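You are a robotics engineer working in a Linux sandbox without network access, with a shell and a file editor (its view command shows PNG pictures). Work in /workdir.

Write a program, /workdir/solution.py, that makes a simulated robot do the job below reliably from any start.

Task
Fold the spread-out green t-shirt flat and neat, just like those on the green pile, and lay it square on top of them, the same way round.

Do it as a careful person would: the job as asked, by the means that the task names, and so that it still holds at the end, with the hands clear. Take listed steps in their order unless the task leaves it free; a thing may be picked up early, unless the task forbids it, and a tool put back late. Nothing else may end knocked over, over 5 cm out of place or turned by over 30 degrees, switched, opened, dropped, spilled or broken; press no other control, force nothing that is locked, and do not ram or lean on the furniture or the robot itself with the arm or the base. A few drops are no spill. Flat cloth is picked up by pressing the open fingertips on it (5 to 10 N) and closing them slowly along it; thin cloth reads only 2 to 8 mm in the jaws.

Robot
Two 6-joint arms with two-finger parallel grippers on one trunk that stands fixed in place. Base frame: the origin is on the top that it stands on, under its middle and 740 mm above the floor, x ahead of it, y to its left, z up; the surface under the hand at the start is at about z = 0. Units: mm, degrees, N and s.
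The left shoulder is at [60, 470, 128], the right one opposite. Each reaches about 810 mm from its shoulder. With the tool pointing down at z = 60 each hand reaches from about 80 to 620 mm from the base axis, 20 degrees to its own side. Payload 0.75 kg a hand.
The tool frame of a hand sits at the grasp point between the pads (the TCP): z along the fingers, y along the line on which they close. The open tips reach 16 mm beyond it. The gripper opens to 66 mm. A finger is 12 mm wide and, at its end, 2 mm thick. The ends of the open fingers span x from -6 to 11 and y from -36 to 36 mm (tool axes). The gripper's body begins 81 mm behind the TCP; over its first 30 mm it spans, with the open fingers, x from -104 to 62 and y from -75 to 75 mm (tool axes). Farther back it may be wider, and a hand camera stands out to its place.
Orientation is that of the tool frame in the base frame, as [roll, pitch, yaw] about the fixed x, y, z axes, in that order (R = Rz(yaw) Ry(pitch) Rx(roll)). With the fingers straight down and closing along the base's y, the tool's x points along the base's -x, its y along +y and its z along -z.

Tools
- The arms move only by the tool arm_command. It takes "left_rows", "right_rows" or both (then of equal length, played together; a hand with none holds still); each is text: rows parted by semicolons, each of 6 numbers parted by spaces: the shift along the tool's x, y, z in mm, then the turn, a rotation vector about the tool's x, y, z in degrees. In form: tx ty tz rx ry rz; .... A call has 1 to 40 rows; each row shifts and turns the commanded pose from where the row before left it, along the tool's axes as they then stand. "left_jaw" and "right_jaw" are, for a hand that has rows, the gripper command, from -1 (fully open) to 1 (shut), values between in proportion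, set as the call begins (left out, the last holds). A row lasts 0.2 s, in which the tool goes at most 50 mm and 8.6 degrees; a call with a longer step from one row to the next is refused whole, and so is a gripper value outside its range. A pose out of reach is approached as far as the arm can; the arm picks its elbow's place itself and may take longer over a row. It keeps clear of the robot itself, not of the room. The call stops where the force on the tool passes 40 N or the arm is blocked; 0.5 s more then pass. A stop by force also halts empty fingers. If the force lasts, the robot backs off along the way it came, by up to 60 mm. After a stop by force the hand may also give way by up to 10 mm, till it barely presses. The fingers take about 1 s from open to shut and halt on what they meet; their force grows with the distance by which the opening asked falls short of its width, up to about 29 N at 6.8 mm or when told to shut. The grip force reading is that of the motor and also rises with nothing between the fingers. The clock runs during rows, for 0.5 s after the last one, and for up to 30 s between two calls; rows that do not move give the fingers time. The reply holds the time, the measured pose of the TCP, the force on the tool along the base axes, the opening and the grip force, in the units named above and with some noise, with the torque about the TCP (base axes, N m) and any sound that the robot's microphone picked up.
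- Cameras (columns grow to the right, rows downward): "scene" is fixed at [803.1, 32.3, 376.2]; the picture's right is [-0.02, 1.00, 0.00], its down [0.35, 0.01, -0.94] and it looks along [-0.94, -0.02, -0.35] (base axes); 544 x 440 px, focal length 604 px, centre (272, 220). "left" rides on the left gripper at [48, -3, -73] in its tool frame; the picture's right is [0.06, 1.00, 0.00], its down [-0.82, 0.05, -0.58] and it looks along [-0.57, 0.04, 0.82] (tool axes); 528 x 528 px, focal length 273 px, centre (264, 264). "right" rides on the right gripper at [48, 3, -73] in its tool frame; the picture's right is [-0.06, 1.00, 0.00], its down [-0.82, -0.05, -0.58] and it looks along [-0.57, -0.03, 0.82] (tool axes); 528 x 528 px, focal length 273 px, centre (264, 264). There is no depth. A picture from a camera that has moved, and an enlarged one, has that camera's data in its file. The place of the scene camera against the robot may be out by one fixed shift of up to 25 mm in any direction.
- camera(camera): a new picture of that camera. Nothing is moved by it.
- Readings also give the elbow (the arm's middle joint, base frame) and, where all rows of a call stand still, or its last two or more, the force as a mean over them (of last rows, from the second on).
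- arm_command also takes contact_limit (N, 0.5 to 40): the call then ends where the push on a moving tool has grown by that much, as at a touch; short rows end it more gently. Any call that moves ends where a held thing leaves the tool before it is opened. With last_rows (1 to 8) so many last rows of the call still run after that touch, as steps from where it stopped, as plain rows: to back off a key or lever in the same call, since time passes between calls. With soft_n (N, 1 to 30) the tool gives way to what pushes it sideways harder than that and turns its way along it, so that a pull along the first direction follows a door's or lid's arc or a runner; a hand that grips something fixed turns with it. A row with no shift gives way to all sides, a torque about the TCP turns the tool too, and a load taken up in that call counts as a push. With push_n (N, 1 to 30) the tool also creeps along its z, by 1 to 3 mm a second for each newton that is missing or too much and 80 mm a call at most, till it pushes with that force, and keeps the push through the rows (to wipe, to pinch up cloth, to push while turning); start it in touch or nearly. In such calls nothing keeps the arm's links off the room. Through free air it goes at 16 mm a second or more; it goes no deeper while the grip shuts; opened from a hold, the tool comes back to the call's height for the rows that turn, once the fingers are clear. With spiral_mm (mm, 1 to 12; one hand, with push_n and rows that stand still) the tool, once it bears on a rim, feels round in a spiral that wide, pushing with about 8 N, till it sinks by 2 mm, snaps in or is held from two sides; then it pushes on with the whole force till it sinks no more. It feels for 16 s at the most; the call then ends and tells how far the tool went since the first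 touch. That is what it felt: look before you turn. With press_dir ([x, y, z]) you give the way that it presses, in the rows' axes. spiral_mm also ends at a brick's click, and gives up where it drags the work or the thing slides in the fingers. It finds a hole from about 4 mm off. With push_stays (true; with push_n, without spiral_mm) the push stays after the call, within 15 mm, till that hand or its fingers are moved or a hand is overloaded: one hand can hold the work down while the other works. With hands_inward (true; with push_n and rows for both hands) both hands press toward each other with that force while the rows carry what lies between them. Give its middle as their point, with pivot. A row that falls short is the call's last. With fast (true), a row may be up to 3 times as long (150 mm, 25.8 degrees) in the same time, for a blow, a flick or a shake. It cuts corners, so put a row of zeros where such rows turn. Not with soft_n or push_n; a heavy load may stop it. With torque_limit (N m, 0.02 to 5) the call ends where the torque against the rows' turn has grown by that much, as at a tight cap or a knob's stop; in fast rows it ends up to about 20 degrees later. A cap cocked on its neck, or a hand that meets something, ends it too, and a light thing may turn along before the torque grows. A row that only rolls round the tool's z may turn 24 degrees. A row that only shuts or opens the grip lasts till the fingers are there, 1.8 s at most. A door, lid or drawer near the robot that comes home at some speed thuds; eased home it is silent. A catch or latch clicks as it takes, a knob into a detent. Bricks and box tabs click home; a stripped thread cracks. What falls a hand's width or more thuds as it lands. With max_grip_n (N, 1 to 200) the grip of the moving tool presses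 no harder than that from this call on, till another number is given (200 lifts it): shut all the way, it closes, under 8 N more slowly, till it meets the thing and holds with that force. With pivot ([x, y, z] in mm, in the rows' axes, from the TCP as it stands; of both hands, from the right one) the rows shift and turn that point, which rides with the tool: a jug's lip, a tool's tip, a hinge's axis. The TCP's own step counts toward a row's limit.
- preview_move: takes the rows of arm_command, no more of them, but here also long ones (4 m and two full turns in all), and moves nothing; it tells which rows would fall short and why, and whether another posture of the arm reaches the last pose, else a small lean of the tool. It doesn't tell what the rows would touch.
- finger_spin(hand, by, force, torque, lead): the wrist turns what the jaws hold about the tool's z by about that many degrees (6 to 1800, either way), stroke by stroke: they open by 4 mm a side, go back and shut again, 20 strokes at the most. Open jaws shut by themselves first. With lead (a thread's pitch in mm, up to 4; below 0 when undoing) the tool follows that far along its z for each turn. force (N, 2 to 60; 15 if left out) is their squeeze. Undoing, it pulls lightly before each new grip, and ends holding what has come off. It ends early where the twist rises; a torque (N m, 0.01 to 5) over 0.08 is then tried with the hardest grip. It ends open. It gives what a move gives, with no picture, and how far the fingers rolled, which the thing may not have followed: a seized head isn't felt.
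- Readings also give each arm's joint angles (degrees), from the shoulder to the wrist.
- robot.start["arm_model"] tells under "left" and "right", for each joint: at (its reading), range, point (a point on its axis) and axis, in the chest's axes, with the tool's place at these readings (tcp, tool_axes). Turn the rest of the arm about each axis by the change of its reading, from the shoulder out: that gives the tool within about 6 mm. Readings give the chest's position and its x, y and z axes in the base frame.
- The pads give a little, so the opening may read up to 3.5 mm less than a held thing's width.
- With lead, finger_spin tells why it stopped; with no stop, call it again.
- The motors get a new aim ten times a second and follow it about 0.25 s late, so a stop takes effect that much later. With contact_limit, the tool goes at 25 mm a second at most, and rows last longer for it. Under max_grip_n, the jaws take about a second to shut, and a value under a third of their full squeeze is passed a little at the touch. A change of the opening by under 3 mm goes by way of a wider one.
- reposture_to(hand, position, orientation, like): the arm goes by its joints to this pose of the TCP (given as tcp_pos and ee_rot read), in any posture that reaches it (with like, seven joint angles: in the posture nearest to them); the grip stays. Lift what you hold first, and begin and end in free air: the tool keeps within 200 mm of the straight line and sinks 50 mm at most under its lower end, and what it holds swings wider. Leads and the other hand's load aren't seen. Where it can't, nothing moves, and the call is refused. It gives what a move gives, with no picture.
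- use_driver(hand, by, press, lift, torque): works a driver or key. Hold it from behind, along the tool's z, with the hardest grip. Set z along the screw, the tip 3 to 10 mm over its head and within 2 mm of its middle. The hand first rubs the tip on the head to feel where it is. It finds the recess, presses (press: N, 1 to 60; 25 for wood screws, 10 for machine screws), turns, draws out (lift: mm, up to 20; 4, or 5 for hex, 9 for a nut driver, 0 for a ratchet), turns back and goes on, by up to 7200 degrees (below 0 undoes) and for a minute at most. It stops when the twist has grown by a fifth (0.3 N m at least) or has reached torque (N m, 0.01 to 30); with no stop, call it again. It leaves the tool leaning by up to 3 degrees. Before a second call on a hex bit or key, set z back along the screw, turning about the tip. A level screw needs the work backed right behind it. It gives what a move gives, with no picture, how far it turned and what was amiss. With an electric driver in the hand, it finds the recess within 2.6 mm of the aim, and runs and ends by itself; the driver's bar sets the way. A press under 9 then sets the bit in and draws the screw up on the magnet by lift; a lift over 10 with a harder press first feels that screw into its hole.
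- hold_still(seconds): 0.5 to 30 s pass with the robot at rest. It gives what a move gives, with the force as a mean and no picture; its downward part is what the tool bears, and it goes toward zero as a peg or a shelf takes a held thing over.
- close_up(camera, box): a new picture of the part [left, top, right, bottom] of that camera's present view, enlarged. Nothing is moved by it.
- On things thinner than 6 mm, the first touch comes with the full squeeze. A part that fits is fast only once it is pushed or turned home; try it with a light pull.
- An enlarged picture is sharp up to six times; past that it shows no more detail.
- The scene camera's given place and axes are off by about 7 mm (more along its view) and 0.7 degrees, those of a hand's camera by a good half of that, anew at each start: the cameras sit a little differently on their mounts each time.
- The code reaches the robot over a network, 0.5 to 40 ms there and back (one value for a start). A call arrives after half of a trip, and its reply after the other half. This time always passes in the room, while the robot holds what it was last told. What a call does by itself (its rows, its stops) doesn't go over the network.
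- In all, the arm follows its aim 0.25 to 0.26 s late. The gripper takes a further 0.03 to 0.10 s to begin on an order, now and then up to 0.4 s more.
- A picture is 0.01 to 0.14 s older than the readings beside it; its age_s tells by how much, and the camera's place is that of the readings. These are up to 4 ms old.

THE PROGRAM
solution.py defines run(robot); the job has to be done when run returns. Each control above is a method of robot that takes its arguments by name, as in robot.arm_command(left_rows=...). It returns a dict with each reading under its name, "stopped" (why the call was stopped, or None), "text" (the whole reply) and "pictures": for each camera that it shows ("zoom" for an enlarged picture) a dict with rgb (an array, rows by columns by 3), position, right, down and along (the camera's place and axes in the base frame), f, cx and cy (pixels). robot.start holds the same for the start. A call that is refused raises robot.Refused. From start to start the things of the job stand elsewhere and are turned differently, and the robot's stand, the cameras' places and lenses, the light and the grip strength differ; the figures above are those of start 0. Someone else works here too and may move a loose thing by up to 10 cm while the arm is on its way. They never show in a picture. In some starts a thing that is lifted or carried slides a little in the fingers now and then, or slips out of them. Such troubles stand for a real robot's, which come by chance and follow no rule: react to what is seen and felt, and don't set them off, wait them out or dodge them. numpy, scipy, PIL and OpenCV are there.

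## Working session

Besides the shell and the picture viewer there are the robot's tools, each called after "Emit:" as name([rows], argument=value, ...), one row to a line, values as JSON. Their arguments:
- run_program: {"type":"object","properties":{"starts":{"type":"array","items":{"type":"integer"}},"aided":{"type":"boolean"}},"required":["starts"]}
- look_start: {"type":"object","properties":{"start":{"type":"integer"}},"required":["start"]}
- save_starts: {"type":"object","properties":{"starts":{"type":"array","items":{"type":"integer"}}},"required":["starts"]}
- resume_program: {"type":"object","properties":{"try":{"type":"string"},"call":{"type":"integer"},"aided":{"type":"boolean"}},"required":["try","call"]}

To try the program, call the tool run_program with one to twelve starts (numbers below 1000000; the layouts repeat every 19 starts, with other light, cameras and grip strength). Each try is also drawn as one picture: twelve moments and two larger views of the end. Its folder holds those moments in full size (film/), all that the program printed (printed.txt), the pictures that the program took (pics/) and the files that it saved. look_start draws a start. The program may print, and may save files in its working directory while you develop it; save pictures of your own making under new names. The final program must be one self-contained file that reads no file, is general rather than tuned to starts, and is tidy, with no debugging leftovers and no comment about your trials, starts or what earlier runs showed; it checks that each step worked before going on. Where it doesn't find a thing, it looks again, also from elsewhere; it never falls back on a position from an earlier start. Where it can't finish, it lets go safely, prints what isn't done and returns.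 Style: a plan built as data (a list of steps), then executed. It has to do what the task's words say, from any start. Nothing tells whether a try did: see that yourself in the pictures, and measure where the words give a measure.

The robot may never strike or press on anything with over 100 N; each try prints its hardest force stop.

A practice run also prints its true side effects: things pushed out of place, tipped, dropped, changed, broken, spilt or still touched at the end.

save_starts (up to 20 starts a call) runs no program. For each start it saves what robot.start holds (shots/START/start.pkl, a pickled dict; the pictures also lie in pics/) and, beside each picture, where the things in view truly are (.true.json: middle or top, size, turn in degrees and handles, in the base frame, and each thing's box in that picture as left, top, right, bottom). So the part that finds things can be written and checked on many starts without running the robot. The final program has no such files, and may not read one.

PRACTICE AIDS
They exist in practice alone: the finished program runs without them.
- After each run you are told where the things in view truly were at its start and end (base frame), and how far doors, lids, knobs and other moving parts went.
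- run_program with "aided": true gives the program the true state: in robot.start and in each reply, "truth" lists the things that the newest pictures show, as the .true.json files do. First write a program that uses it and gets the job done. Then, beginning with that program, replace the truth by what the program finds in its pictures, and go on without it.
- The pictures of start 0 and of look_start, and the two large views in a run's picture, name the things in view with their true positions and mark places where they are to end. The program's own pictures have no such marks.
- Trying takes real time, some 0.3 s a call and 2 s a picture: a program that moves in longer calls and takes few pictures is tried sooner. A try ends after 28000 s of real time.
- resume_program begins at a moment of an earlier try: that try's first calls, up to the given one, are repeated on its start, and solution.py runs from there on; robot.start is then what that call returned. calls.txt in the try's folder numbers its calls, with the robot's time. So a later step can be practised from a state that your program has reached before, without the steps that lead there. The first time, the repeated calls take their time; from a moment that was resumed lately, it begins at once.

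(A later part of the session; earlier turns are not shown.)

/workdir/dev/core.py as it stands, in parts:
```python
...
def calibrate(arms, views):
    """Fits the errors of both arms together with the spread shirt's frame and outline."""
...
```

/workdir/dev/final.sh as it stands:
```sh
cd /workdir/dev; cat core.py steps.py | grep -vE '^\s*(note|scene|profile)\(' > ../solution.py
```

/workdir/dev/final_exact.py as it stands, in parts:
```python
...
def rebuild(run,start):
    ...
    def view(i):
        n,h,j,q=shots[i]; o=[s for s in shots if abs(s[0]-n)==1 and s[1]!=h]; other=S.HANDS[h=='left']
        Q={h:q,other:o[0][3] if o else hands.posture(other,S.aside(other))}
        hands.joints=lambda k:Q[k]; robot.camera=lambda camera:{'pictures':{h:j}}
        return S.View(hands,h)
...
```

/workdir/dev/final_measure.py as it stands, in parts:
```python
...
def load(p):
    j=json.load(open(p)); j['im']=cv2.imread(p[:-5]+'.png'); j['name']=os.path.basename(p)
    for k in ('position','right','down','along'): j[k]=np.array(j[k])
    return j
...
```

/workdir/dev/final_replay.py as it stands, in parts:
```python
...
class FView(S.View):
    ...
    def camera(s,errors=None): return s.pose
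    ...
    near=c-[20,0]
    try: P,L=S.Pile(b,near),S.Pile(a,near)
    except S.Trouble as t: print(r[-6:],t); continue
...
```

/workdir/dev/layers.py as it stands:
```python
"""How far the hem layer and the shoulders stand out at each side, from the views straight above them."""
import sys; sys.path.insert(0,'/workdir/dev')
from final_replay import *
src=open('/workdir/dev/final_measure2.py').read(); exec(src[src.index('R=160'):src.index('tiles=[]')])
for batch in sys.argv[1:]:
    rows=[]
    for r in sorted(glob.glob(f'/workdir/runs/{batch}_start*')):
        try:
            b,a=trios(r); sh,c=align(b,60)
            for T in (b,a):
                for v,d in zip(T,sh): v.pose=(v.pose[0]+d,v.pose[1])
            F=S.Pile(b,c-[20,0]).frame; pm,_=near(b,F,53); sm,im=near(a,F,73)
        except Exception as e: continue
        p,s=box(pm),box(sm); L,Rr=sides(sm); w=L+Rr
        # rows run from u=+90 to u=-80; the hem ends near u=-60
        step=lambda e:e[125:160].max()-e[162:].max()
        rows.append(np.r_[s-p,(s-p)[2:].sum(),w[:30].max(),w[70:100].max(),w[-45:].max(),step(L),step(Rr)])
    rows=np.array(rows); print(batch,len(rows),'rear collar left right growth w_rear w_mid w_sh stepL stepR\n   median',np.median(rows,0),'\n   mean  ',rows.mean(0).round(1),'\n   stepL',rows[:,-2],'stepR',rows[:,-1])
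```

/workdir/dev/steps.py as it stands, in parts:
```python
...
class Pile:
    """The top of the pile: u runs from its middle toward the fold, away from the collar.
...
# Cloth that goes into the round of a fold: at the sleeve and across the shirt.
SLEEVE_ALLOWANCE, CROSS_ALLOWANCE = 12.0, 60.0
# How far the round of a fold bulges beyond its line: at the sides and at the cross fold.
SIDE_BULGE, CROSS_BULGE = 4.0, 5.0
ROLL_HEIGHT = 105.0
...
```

View /workdir/pics/e1.png

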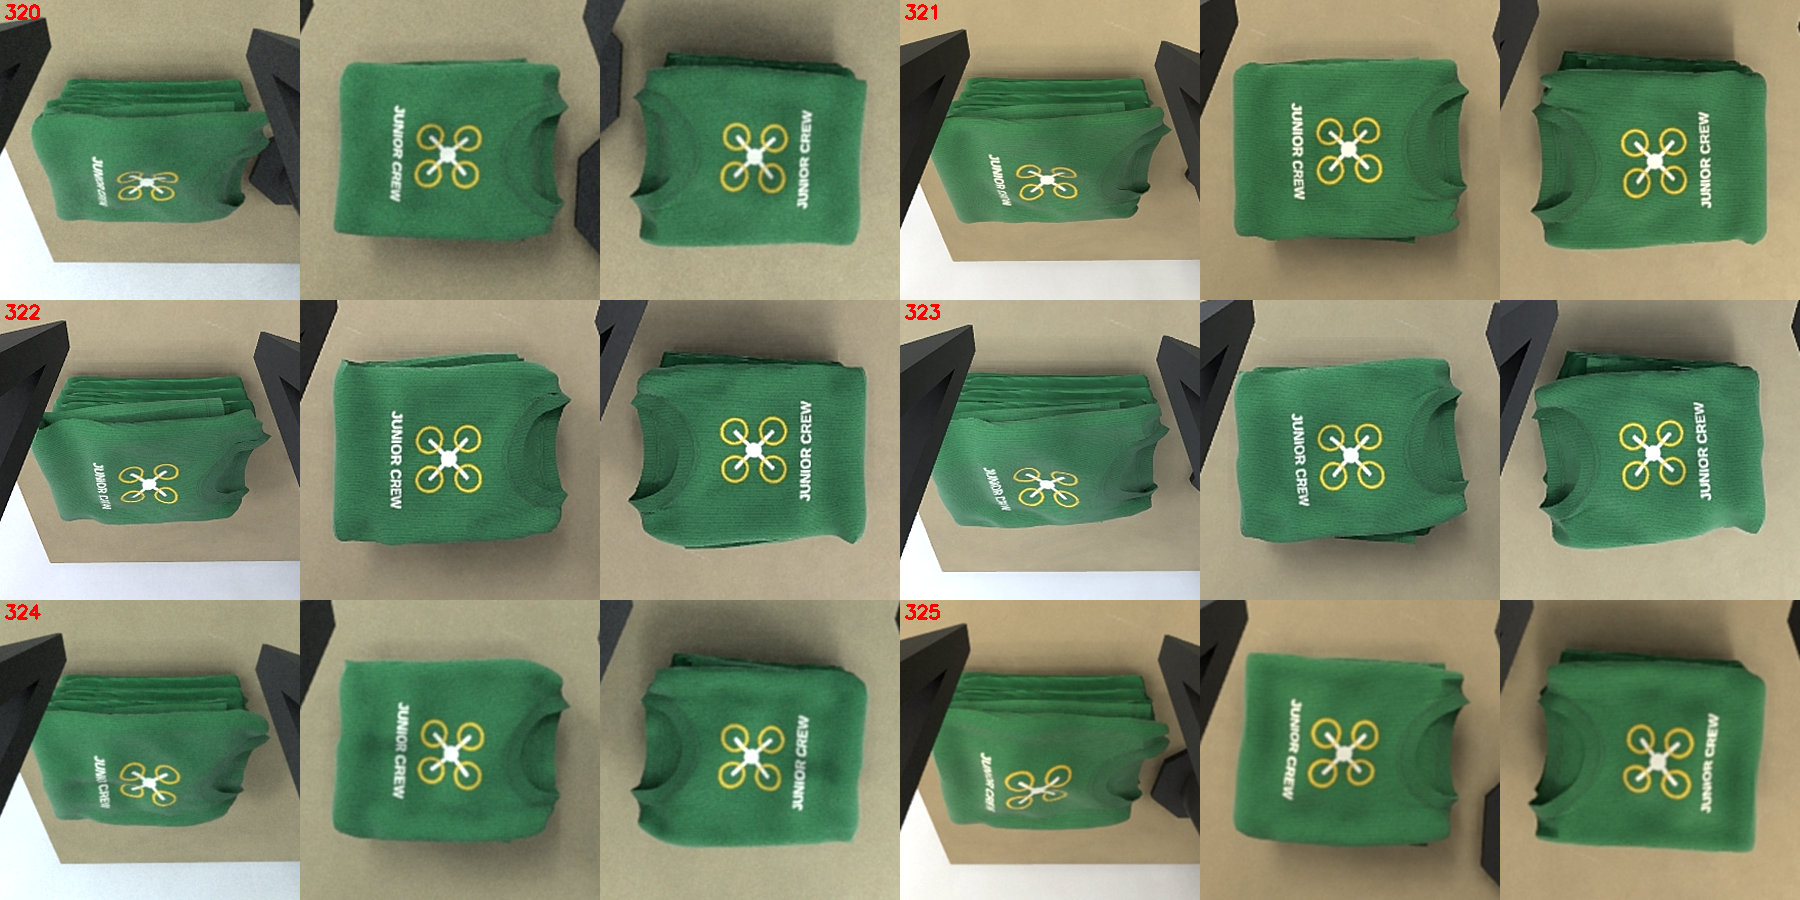

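View /workdir/pics/e2.png

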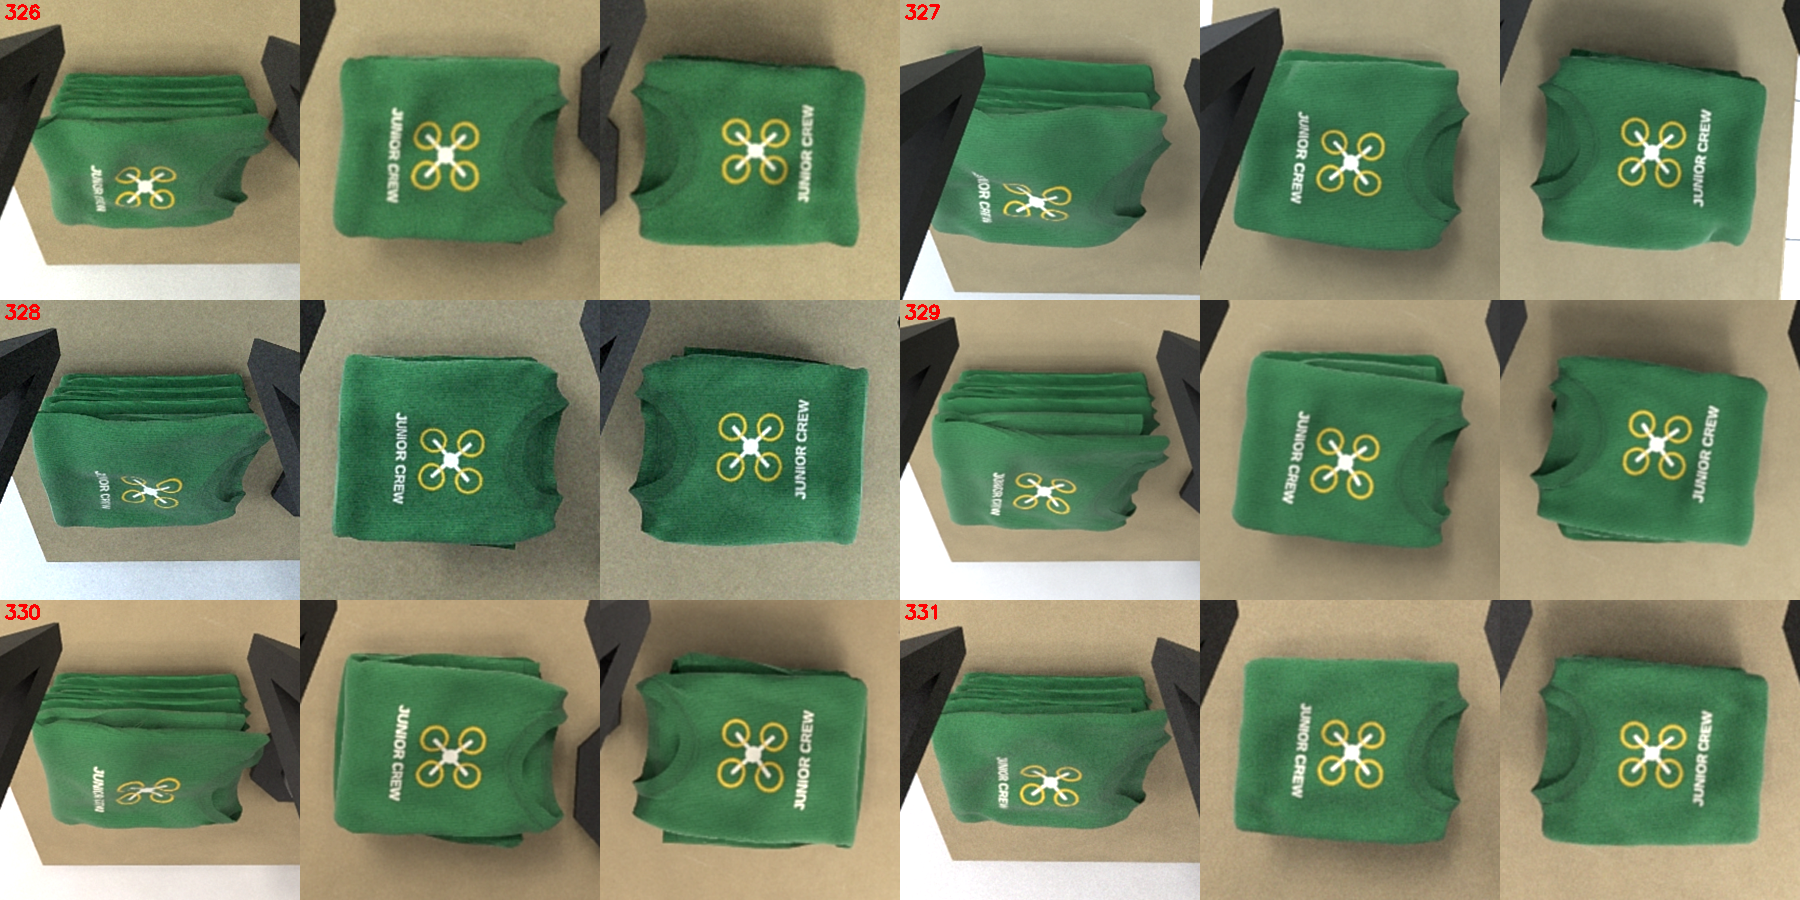

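```bash
cd /workdir && sed -i "s/S.Pile(b,c-\[20,0\])/S.Pile(b,c-[20,0],None)/" dev/final_measure2.py dev/layers.py && sed -i "s/try: P,L=S.Pile(b,near),S.Pile(a,near)/try: P=S.Pile(b,near,None); L=S.Pile(a,near,P)/" dev/final_replay.py && rm -f pics/t.png; python3 dev/final_measure2.py 045 && cp pics/t.png pics/m045.png; python3 dev/layers.py 045; python3 dev/final_replay.py 045
```

```text
start | pile box | beyond it: rear collar left right | growth in width | width at rear, middle, shoulders
    320 | 225 186 | [11 -1  0  9] | 9 | [177 188 195] pile 186
    321 | 219 178 | [13 -3  1 10] | 11 | [177 183 188] pile 178
    322 | 224 181 | [10  0  0 12] | 12 | [172 185 192] pile 180
    323 | 216 174 | [16 -1 -1 10] | 9 | [165 175 183] pile 174
    324 | 228 184 | [ 6  0 -1  3] | 2 | [174 180 186] pile 184
    325 | 218 178 | [ 6 -5 -1  5] | 4 | [178 177 180] pile 177
    326 | 221 182 | [11  1  1  1] | 2 | [173 179 184] pile 182
    327 | 221 179 | [ 9 -2 -1 13] | 12 | [174 185 192] pile 179
    328 | 224 180 | [7 2 7 2] | 9 | [173 185 189] pile 181
    329 | 222 182 | [14  2  7  1] | 8 | [176 186 190] pile 182
    330 | 216 175 | [4 2 6 2] | 8 | [169 176 183] pile 175
    331 | 222 176 | [8 0 0 2] | 2 | [172 173 178] pile 176
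mean [  9.6  -0.4   1.5   5.8   7.3 173.3 181.  186.7 179.5] sd [3.5 2.1 3.1 4.4 3.7 3.5 4.8 5.  3.5]
045 12 rear collar left right growth w_rear w_mid w_sh stepL stepR
   median [  9.5   0.    0.    4.    8.5 173.5 181.5 187.    0.    1. ] 
   mean   [  9.6  -0.4   1.5   5.8   7.3 173.3 181.  186.7   0.9   2.1] 
   stepL [ 0  0  0  0  0  0  0 -1  6  1  4  1] stepR [ 4  3 12  0  1  0  0  0  2  0  1  2]
320 top 62.0 93.0 n 1742 1106 pile print [24. -3.] shift [-3. -1.] turn 0.0 origin [ 5. -7.] size 221 184 -> 222 177
321 top 61.0 90.0 n 1948 1228 pile print [27. -3.] shift [-1. -7.] turn 2.1 origin [ 9. -4.] size 217 178 -> 218 180
322 top 62.0 94.0 n 1552 991 pile print [23. -1.] shift [4. 6.] turn 4.7 origin [ 6. -4.] size 213 180 -> 219 176
323 top 62.0 92.0 n 1650 955 pile print [26. -1.] shift [-1.  1.] turn 7.1 origin [9. 2.] size 209 173 -> 210 179
324 top 63.0 100.0 n 1693 1114 pile print [29. -2.] shift [-9. -0.] turn 2.0 origin [ 3. -4.] size 216 180 -> 220 178
325 top 62.0 102.0 n 1971 1228 pile print [27. -3.] shift [ 2. -5.] turn -0.3 origin [ 6. -2.] size 211 176 -> 199 168
326 top 61.0 93.0 n 2029 1192 pile print [28. -2.] shift [-1.  6.] turn 0.7 origin [ 7. -1.] size 218 182 -> 218 183
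327 top 62.0 103.0 n 1655 708 pile print [25. -3.] shift [-12.   2.] turn 2.8 origin [ 6. -3.] size 216 179 -> 208 180
328 top 62.0 96.0 n 1518 976 pile print [26. -1.] shift [-8.  9.] turn 0.6 origin [4. 4.] size 215 179 -> 217 184
329 top 62.0 92.0 n 1870 1071 pile print [26. -3.] shift [-1. 15.] turn -4.3 origin [4. 5.] size 219 182 -> 217 175
330 top 62.0 97.0 n 1902 1160 pile print [25. -1.] shift [-6.  4.] turn -1.7 origin [-2.  8.] size 210 175 -> 207 170
331 top 62.0 94.0 n 1917 1262 pile print [27. -3.] shift [-9.  1.] turn 1.9 origin [ 5. -2.] size 210 174 -> 217 178
```

View /workdir/pics/m045.png

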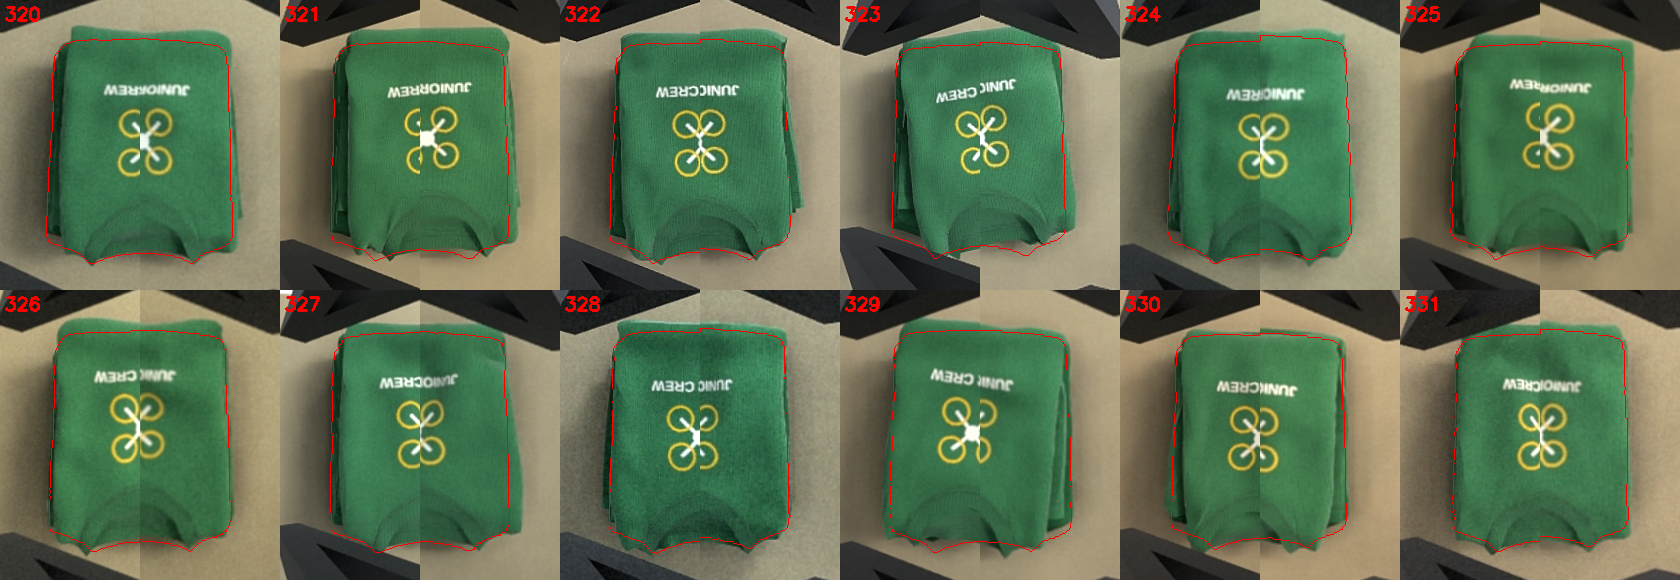

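```bash
cd /workdir && for b in 042 043 045; do python3 dev/final_measure.py $b | tail -n +2 | awk -F'|' -v b=$b '{split($2,p," "); split($3,s," "); printf "%s%d/%d", (NR>1?"  ":b": dL/dW "), s[1]-p[1], s[2]-p[2]; L+=s[1]-p[1]; W+=s[2]-p[2]} END{printf "\n   mean dL %.1f dW %.1f\n", L/NR, W/NR}'; done; python3 dev/final_measure.py 045 | cut -d'|' -f1,4,5,8; cat runs/045_start321/printed.txt
```

```text
042: dL/dW -5/22  12/8  10/8  4/11  -1/1  3/-4  3/4  -7/8  4/16  1/12  0/9  -6/5
   mean dL 1.5 dW 8.3
043: dL/dW 1/6  10/18  7/5  0/20  -3/14  3/1  -4/11  11/0  5/14  1/10  11/3  6/-5
   mean dL 4.0 dW 8.1
045: dL/dW 3/-10  6/-12  9/-6  2/-11  6/-4  -2/-2  2/-2  -2/2  6/-1  2/-4  -2/-10  5/-2
   mean dL 2.9 dW -5.2
start | top z | turn | beyond own edge
320 | 96.0 | 1.5 | [ 2 11  1  3] pile own [ 3 10  2  3]
321 | 94.0 | -1.5 | [1 9 7 4] pile own [ 2 10  2  3]
322 | 90.0 | 1.5 | [ 1 10  4 10] pile own [ 6 12  2  2]
323 | 94.0 | -7.0 | [ 2 12 12  5] pile own [ 2 10  2  7]
324 | 98.0 | 3.5 | [2 8 2 7] pile own [ 6 14  5  2]
325 | 100.0 | -1.0 | [4 6 3 1] pile own [2 9 2 6]
326 | 92.0 | 2.5 | [ 6 14  1  5] pile own [2 9 2 3]
327 | 100.0 | 0.5 | [ 4 14  6  2] pile own [ 2 10  8  2]
328 | 94.0 | 1.5 | [ 1 11  3  6] pile own [4 9 2 5]
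329 | 92.0 | 4.5 | [ 3 11  4  1] pile own [1 9 4 1]
330 | 96.0 | 0.0 | [ 4 12  9  1] pile own [2 9 2 5]
331 | 94.0 | 3.5 | [2 9 2 9] pile own [ 4 10  2  6]
While trying to turn the folded shirt sideways: the right hand holds too little cloth.
While trying to lay the shirt on the pile: the right hand holds too little cloth.
The shirt lies folded on the pile.
```

View /workdir/pics/t.png

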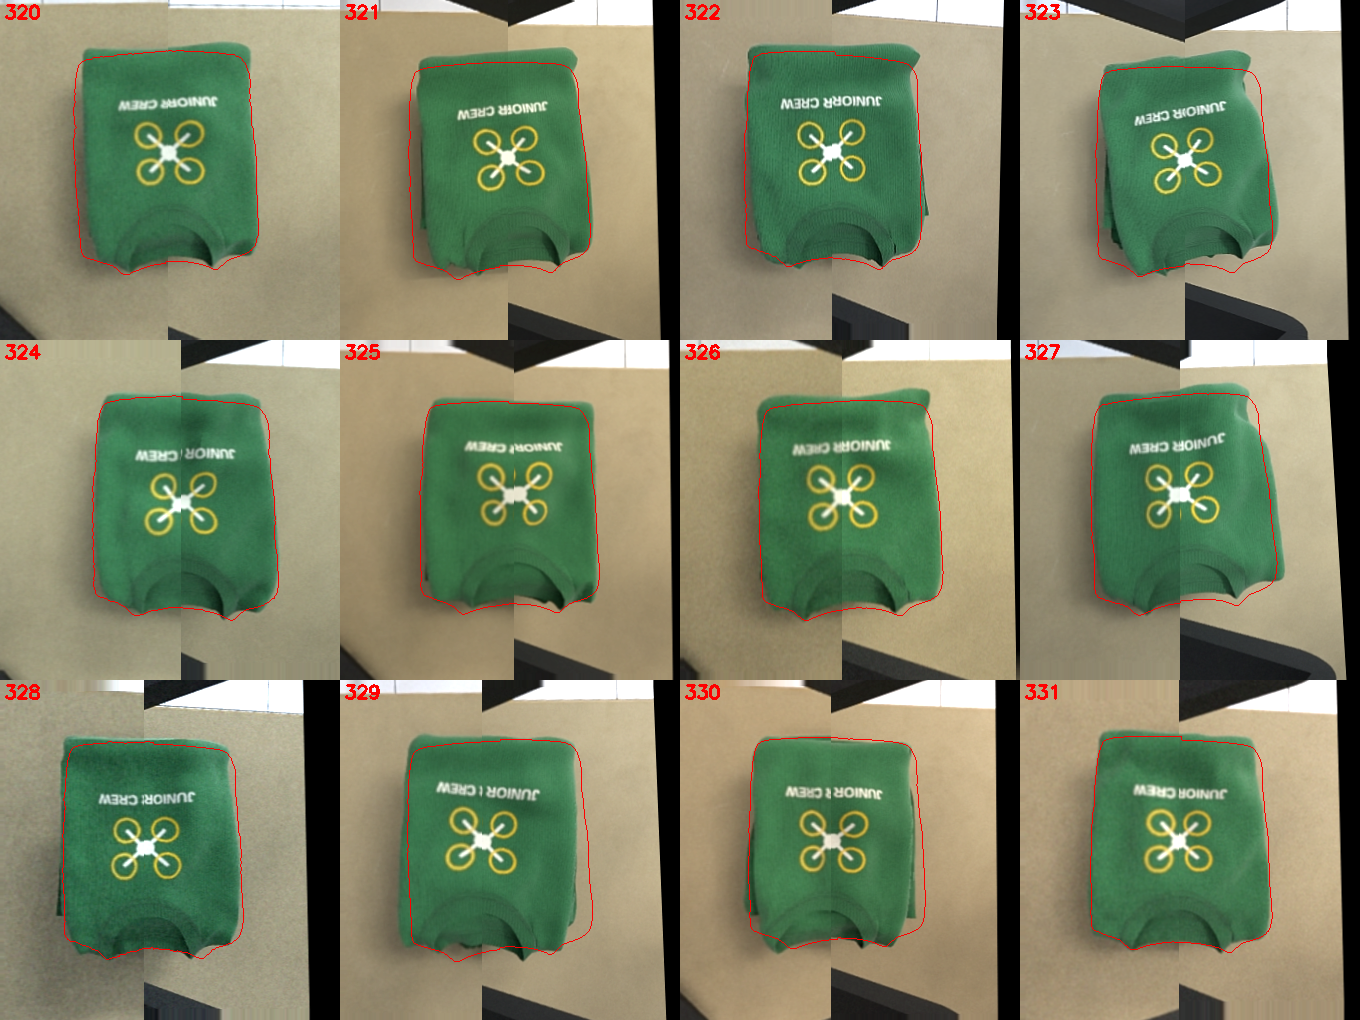

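```bash
cd /workdir && python3 - <<'EOF'
import glob,json,cv2,numpy as np
r='runs/045_start327'; P=sorted(glob.glob(r+'/pics/*_left.json')); J=[json.load(open(p)) for p in P]
idx=[i for i in range(len(P)-2) if abs(J[i]['along'][1])>0.4 and J[i+1]['along'][2]<-0.97 and J[i+2]['along'][2]<-0.97 and 240<J[i]['position'][2]<290 and abs(J[i]['along'][0])<0.15]
cols=[]
for i in idx:
    col=[]
    for k in range(3):
        im=cv2.imread(P[i+k][:-5]+'.png')[150:528,75:453]; im=cv2.resize(np.uint8(255*(im/255.)**0.8),(330,330)); cv2.putText(im,P[i+k].split('/')[-1][:3],(4,18),0,0.6,(0,0,255),2); col.append(im)
    cols.append(np.vstack(col)); print([J[i+k]['position'] for k in range(3)])
cv2.imwrite('pics/t.png',np.hstack(cols))
EOF
cat > /tmp/t.py <<'EOF'
import sys; sys.path.insert(0,'/workdir/dev')
from final_exact import *
run='runs/045_start327'; hands,shots,view=rebuild(run,'327')
L=[i for i,s in enumerate(shots[:-2]) if i>=12 and s[1]=='left' and abs(s[2]['along'][1])>0.4 and abs(s[2]['along'][0])<0.15 and shots[i+1][2]['along'][2]<-0.97 and shots[i+1][1]=='left']
V=[view(i) for i in range(12)]; T=[[view(i+k) for k in range(3)] for i in L]
print(S.calibrate(hands.arms,V)[2].round(1),hands.arms['left'].errors.round(1)); P=None
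for t in T:
    near=(t[1].camera()[0][:2]+t[2].camera()[0][:2])/2; P=S.Pile(t,near,P); print('top',P.top,'origin',P.frame.origin.round(),'angle %.1f'%P.frame.angle,'size %.0f %.0f'%(P.length,P.width))
EOF
```

```text
[[369.6, 253.7, 281.7], [377.5, 415.2, 462.2], [366.0, 605.6, 464.1]]
[[380.5, 248.6, 277.6], [389.3, 411.7, 458.4], [374.6, 602.0, 462.1]]
[[369.0, 456.1, 271.7], [367.7, 290.2, 367.4], [379.5, 98.3, 457.9]]
[[380.8, 452.7, 276.4], [379.5, 289.7, 350.5], [391.0, 95.7, 459.3]]
[[378.5, 251.6, 266.7], [384.7, 413.5, 459.0], [373.7, 602.5, 463.7]]
```

Emit:
save_starts(starts=[327])

```text
shots/327: start.pkl, pics/000_scene.true.json, pics/000_right.true.json, pics/000_left.true.json
```

```bash
cd /workdir && python3 /tmp/t.py
```

```text
[0.4 0.7 0.7 0.6 2.1 0.8 0.8 1.  0.8 0.6 0.6 0.7] [-0.2  0.4 -0.3  0.4 -2.  -2.4  1.3 -0.3 -2.4  1.8 -3.9 -2.9  0.3  0.3
  0.1]
top 49.0 origin [386. 506.] angle 0.9 size 222 185
top 47.0 origin [385. 509.] angle 0.6 size 223 186
top 46.0 origin [394. 192.] angle 2.2 size 228 189
top 89.0 origin [397. 187.] angle 5.5 size 220 185
top 83.0 origin [400. 488.] angle -1.2 size 219 190
```

View /workdir/pics/t.png

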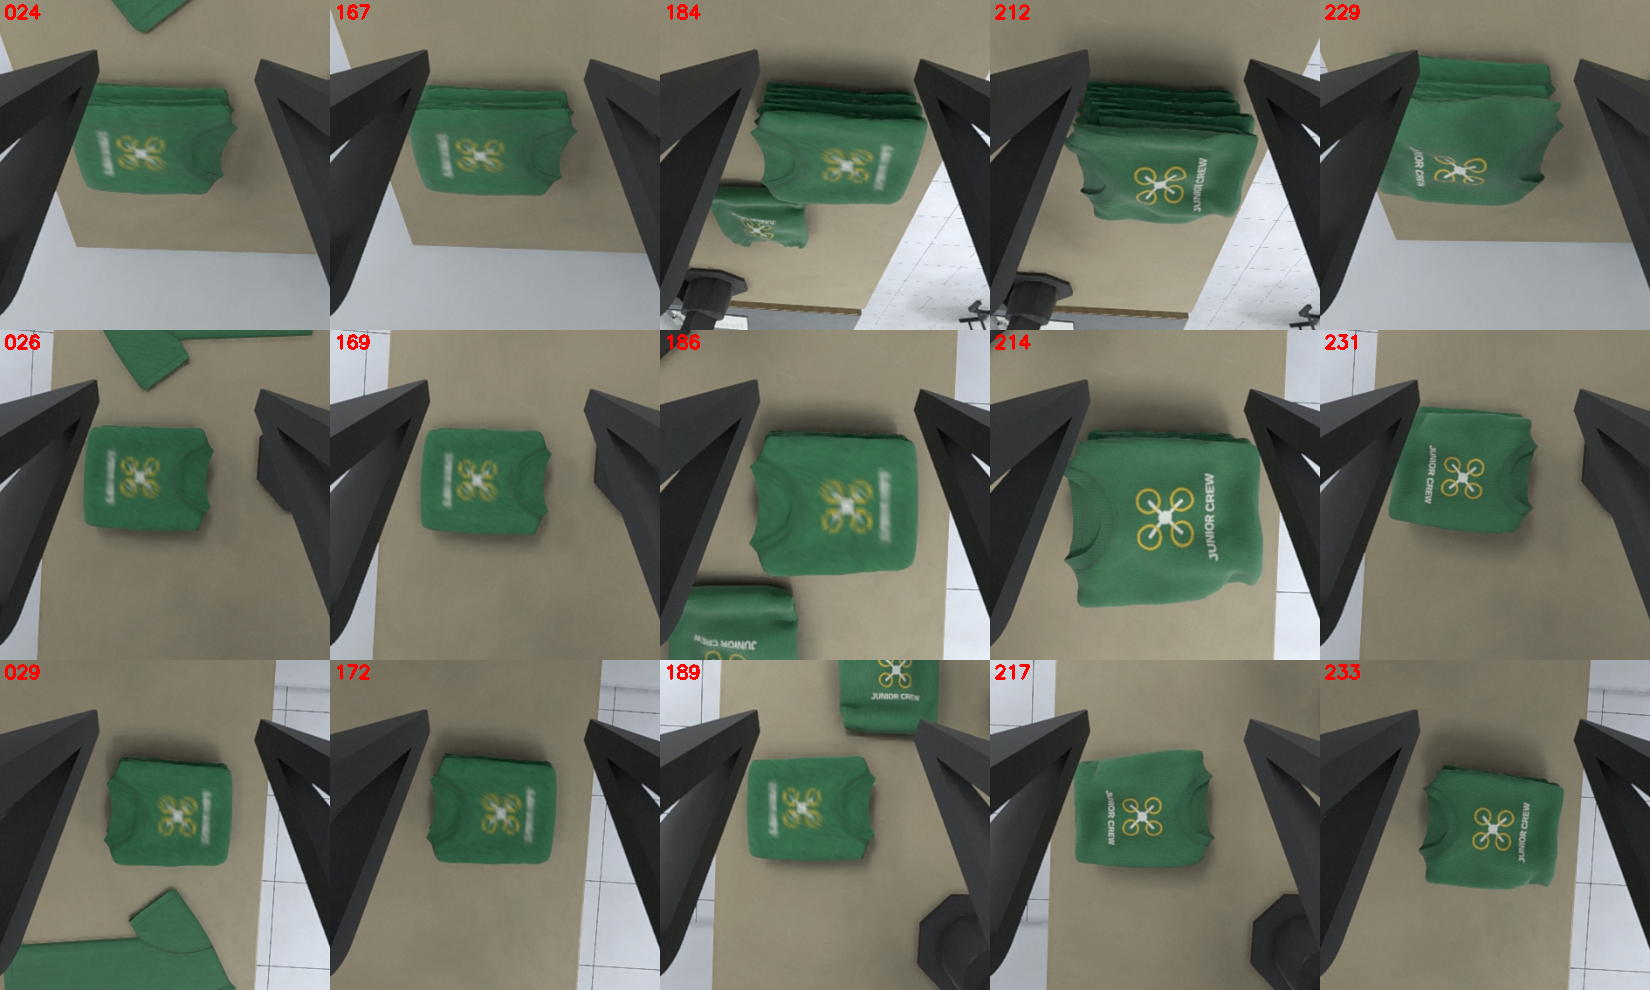

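```bash
cd /workdir && python3 - <<'EOF'
import re,glob,numpy as np
R=[]
for d in sorted(glob.glob('runs/03[5678]_start*')):
    N=open(d+'/notes.txt').read()
    tops=[float(x) for x in re.findall(r'\] pile \[.*?\] \S+ \d+ \d+ (\S+)',N)]
    z=[float(x) for x in re.findall(r'shut t=\S+ \| l \[\S+ \S+ (\S+)\] aim \[.*?\] Fz \S+ w [0-9]\.',N)]
    if len(tops)>=3 and len(z)>6: print(d[-12:],tops[:3],np.round(z,0)); R.append([tops[0],tops[2],np.mean(z[:2]),np.mean(z[-2:])])
R=np.array(R); print(R.mean(0),R.std(0)); print(np.corrcoef(R.T).round(2))
EOF
grep -h "push\|slid" runs/038_start228/notes.txt | head; cat dev/push.py | head -20
```

```text
035_start191 [57.0, 58.0, 56.0] [ 4.  5.  5. 13. 10. 10. 12. 12. 13. 13.]
035_start192 [56.0, 55.0, 52.0] [ 3.  3.  3.  3.  9.  9.  8.  8.  9.  9. 11. 11.]
035_start193 [56.0, 55.0, 55.0] [2. 2. 1. 1. 4. 4. 6. 6. 7. 7. 7.]
035_start194 [54.0, 52.0, 53.0] [ 1.  1.  1.  1. 10. 10. 10.  9.  8.  9. 11. 12.]
035_start195 [58.0, 59.0, 57.0] [3. 3. 2. 1. 4. 7. 6. 7.]
035_start196 [56.0, 57.0, 56.0] [3. 3. 3. 3. 6. 7. 7. 8. 8. 9. 9.]
035_start197 [58.0, 58.0, 57.0] [ 4.  4.  4.  4.  8.  8. 10. 10. 10. 10.]
035_start198 [58.0, 57.0, 56.0] [ 3.  3.  2.  2.  7.  7.  8.  8.  9.  8. 10. 10.]
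035_start199 [57.0, 57.0, 57.0] [3. 3. 3. 3. 6. 5. 7. 7. 8. 8. 7. 7.]
035_start200 [56.0, 55.0, 54.0] [3. 3. 2. 2. 4. 3. 6. 6. 8. 8. 8.]
035_start201 [57.0, 57.0, 55.0] [1. 1. 1. 1. 2. 1. 3. 3. 6. 6. 5. 5.]
035_start202 [58.0, 57.0, 57.0] [ 3.  3. 10.  9.  9. 11. 11.]
036_start203 [56.0, 56.0, 56.0] [ 4.  4.  4.  9.  9. 10. 10.  9.  9. 11. 11.]
036_start205 [54.0, 54.0, 55.0] [ 3.  3.  3.  3.  7.  7.  8.  8. 10.  9.]
036_start206 [55.0, 56.0, 55.0] [ 4.  4.  4.  4. 10. 10. 10. 10. 10. 10. 12. 12.]
036_start207 [58.0, 58.0, 57.0] [4. 4. 4. 3. 5. 5. 8. 8. 8. 8.]
036_start208 [58.0, 58.0, 56.0] [3. 3. 3. 3. 5. 5. 7. 7. 9. 8. 8.]
036_start209 [58.0, 58.0, 57.0] [ 3.  3.  3.  3.  8.  8.  8.  8.  8.  8. 10. 10.]
036_start210 [57.0, 56.0, 57.0] [ 4.  4.  5.  5. 12. 13. 11. 11. 11. 11. 13. 13.]
036_start211 [57.0, 56.0, 54.0] [1. 1. 0. 0. 6. 6. 6. 6. 6. 6. 8. 8.]
036_start212 [57.0, 57.0, 56.0] [2. 2. 3. 3. 6. 5. 7. 7. 8. 8. 8. 8.]
036_start213 [57.0, 56.0, 56.0] [ 3.  3.  4.  3. 12. 12. 11. 11. 10. 12. 12.]
036_start214 [56.0, 56.0, 52.0] [ 1.  1.  2. -1.  2.  2.  5.  5.]
037_start215 [58.0, 57.0, 55.0] [3. 3. 6. 5. 6. 7. 7. 8. 8.]
037_start216 [57.0, 57.0, 56.0] [3. 3. 3. 6. 8. 7. 8. 8. 9. 9.]
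037_start217 [56.0, 56.0, 55.0] [ 3.  3.  3.  3.  7.  8.  8.  9.  9. 10. 10.]
037_start218 [56.0, 56.0, 57.0] [2. 2. 2. 2. 4. 5. 5. 7. 7. 4. 4.]
037_start219 [52.0, 53.0, 53.0] [2. 2. 1. 1. 4. 2. 5. 6. 7. 7. 7.]
037_start220 [57.0, 56.0, 56.0] [3. 3. 3. 3. 4. 3. 6. 6. 8. 8. 8. 8.]
037_start221 [57.0, 56.0, 56.0] [ 3.  3.  3.  3. 10.  9.  9.  9.  9. 11.]
037_start222 [57.0, 57.0, 56.0] [ 4.  4.  4.  4.  9.  9.  9. 10. 10. 12. 12.]
037_start223 [56.0, 56.0, 57.0] [ 3.  3.  4. 10. 10. 10. 11. 11.]
037_start224 [56.0, 56.0, 57.0] [ 5.  5.  5.  5.  9.  9. 10. 10. 11.]
037_start225 [54.0, 55.0, 50.0] [2. 2. 2. 2. 6. 6. 8. 8. 8. 8. 8. 9.]
037_start226 [58.0, 58.0, 57.0] [4. 4. 3. 3. 5. 4. 6. 8. 8. 8.]
038_start228 [57.0, 57.0, 57.0] [ 4.  4.  4.  4. 10. 10. 10. 10. 11. 11.]
038_start229 [56.0, 56.0, 57.0] [ 4.  5.  5. 13. 13. 11. 11. 13. 13.]
038_start230 [57.0, 57.0, 57.0] [ 3.  3.  3.  3.  9.  9.  9.  9.  9.  9. 11. 11.]
038_start231 [57.0, 57.0, 56.0] [2. 2. 2. 2. 5. 4. 6. 6. 6.]
038_start232 [55.0, 53.0, 55.0] [ 3.  3.  4.  4. 13. 10. 10. 13. 13.]
038_start233 [58.0, 59.0, 58.0] [3. 3. 3. 3. 3. 1. 3. 3. 7. 7. 4. 4.]
038_start235 [58.0, 59.0, 57.0] [4. 4. 4. 4. 7. 6. 8. 8. 8. 8. 9. 9.]
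038_start237 [56.0, 56.0, 54.0] [2. 2. 1. 1. 4. 4. 7. 7. 6. 6.]
038_start242 [53.0, 53.0, 53.0] [ 1.  1.  2.  2.  9.  8.  9.  9. 10. 10.]
038_start244 [56.0, 57.0, 55.0] [ 3.  3.  4.  4.  8.  8.  9.  9.  9. 10.]
038_start250 [59.0, 59.0, 57.0] [3. 3. 6. 6. 7. 7. 8. 8. 7. 7.]
[56.52173913 55.58695652  2.89347826  9.22391304] [1.42553011 1.66258164 1.01342128 2.3881214 ]
[[ 1.    0.67  0.28 -0.12]
 [ 0.67  1.    0.56  0.09]
 [ 0.28  0.56  1.    0.61]
 [-0.12  0.09  0.61  1.  ]]
[67] slid [0.9 3. ] 0.6 over 92 edges [[76, 85, 86, 89, 90, 92, 92], [135, 248, 226, 161, 162, 162, 160]] 
[88] slid [1.1 -5. ] -0.2 over 91 edges [[77, 84, 86, 87, 90, 92, 90], [77, 87, 90, 91, 91, 91, 90]] 
import sys,re,glob,pickle,numpy as np
sys.path.insert(0,'/workdir/dev')
np.set_printoptions(precision=1,suppress=True,linewidth=200)
exec(open('/workdir/dev/core.py').read())
for d in sys.argv[1:]:
    L=pickle.load(open(f'/workdir/runs/{d}/log.pkl','rb')); N=open(f'/workdir/runs/{d}/notes.txt').read()
    arm=Arm(L['start'],'left'); arm.errors=L['errors']['left']
    st=dict((int(b),int(a)) for a,b in re.findall(r'\[(\d+)\] STEP (\d+)',N))
    print('==',d)
    for k in (6,8):
        if k not in st: continue
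        for i in range(st[k],min(st.get(k+1,len(L['log'])),len(L['log']))):
            n,kw,r,aim=L['log'][i]
            if n!='arm_command' or 'left_rows' not in kw: continue
            j=np.array(r['left_joint angles'])[JOINTS]; p=arm.tip(j)[0]
            if p[2]<60: print(k,i+1,len(kw['left_rows'].split(';')),'tip',p,'aim',arm.tip(aim['left'])[0],'F',r['left_contact_force'],'T',r['left_wrist_torque'],'j',j,str(r['stopped'])[:40],[(t['centre'],t.get('yaw')) for t in r.get('truth') or [] if 'size' in t][:3])
```

```bash
cd /workdir && sed -i 's/^SLEEVE_ALLOWANCE, CROSS_ALLOWANCE = 12.0, 60.0/SLEEVE_ALLOWANCE, CROSS_ALLOWANCE = 15.0, 60.0/; s/^SIDE_BULGE, CROSS_BULGE = 4.0, 5.0/SIDE_BULGE, CROSS_BULGE = 3.5, 5.0/' dev/steps.py && sh dev/final.sh && diff dev/final_v2.py solution.py; cp solution.py dev/final_v3.py
```

```text
825c825
< SLEEVE_ALLOWANCE, CROSS_ALLOWANCE = 12.0, 60.0
---
> SLEEVE_ALLOWANCE, CROSS_ALLOWANCE = 15.0, 60.0
827c827
< SIDE_BULGE, CROSS_BULGE = 4.0, 5.0
---
> SIDE_BULGE, CROSS_BULGE = 3.5, 5.0
```

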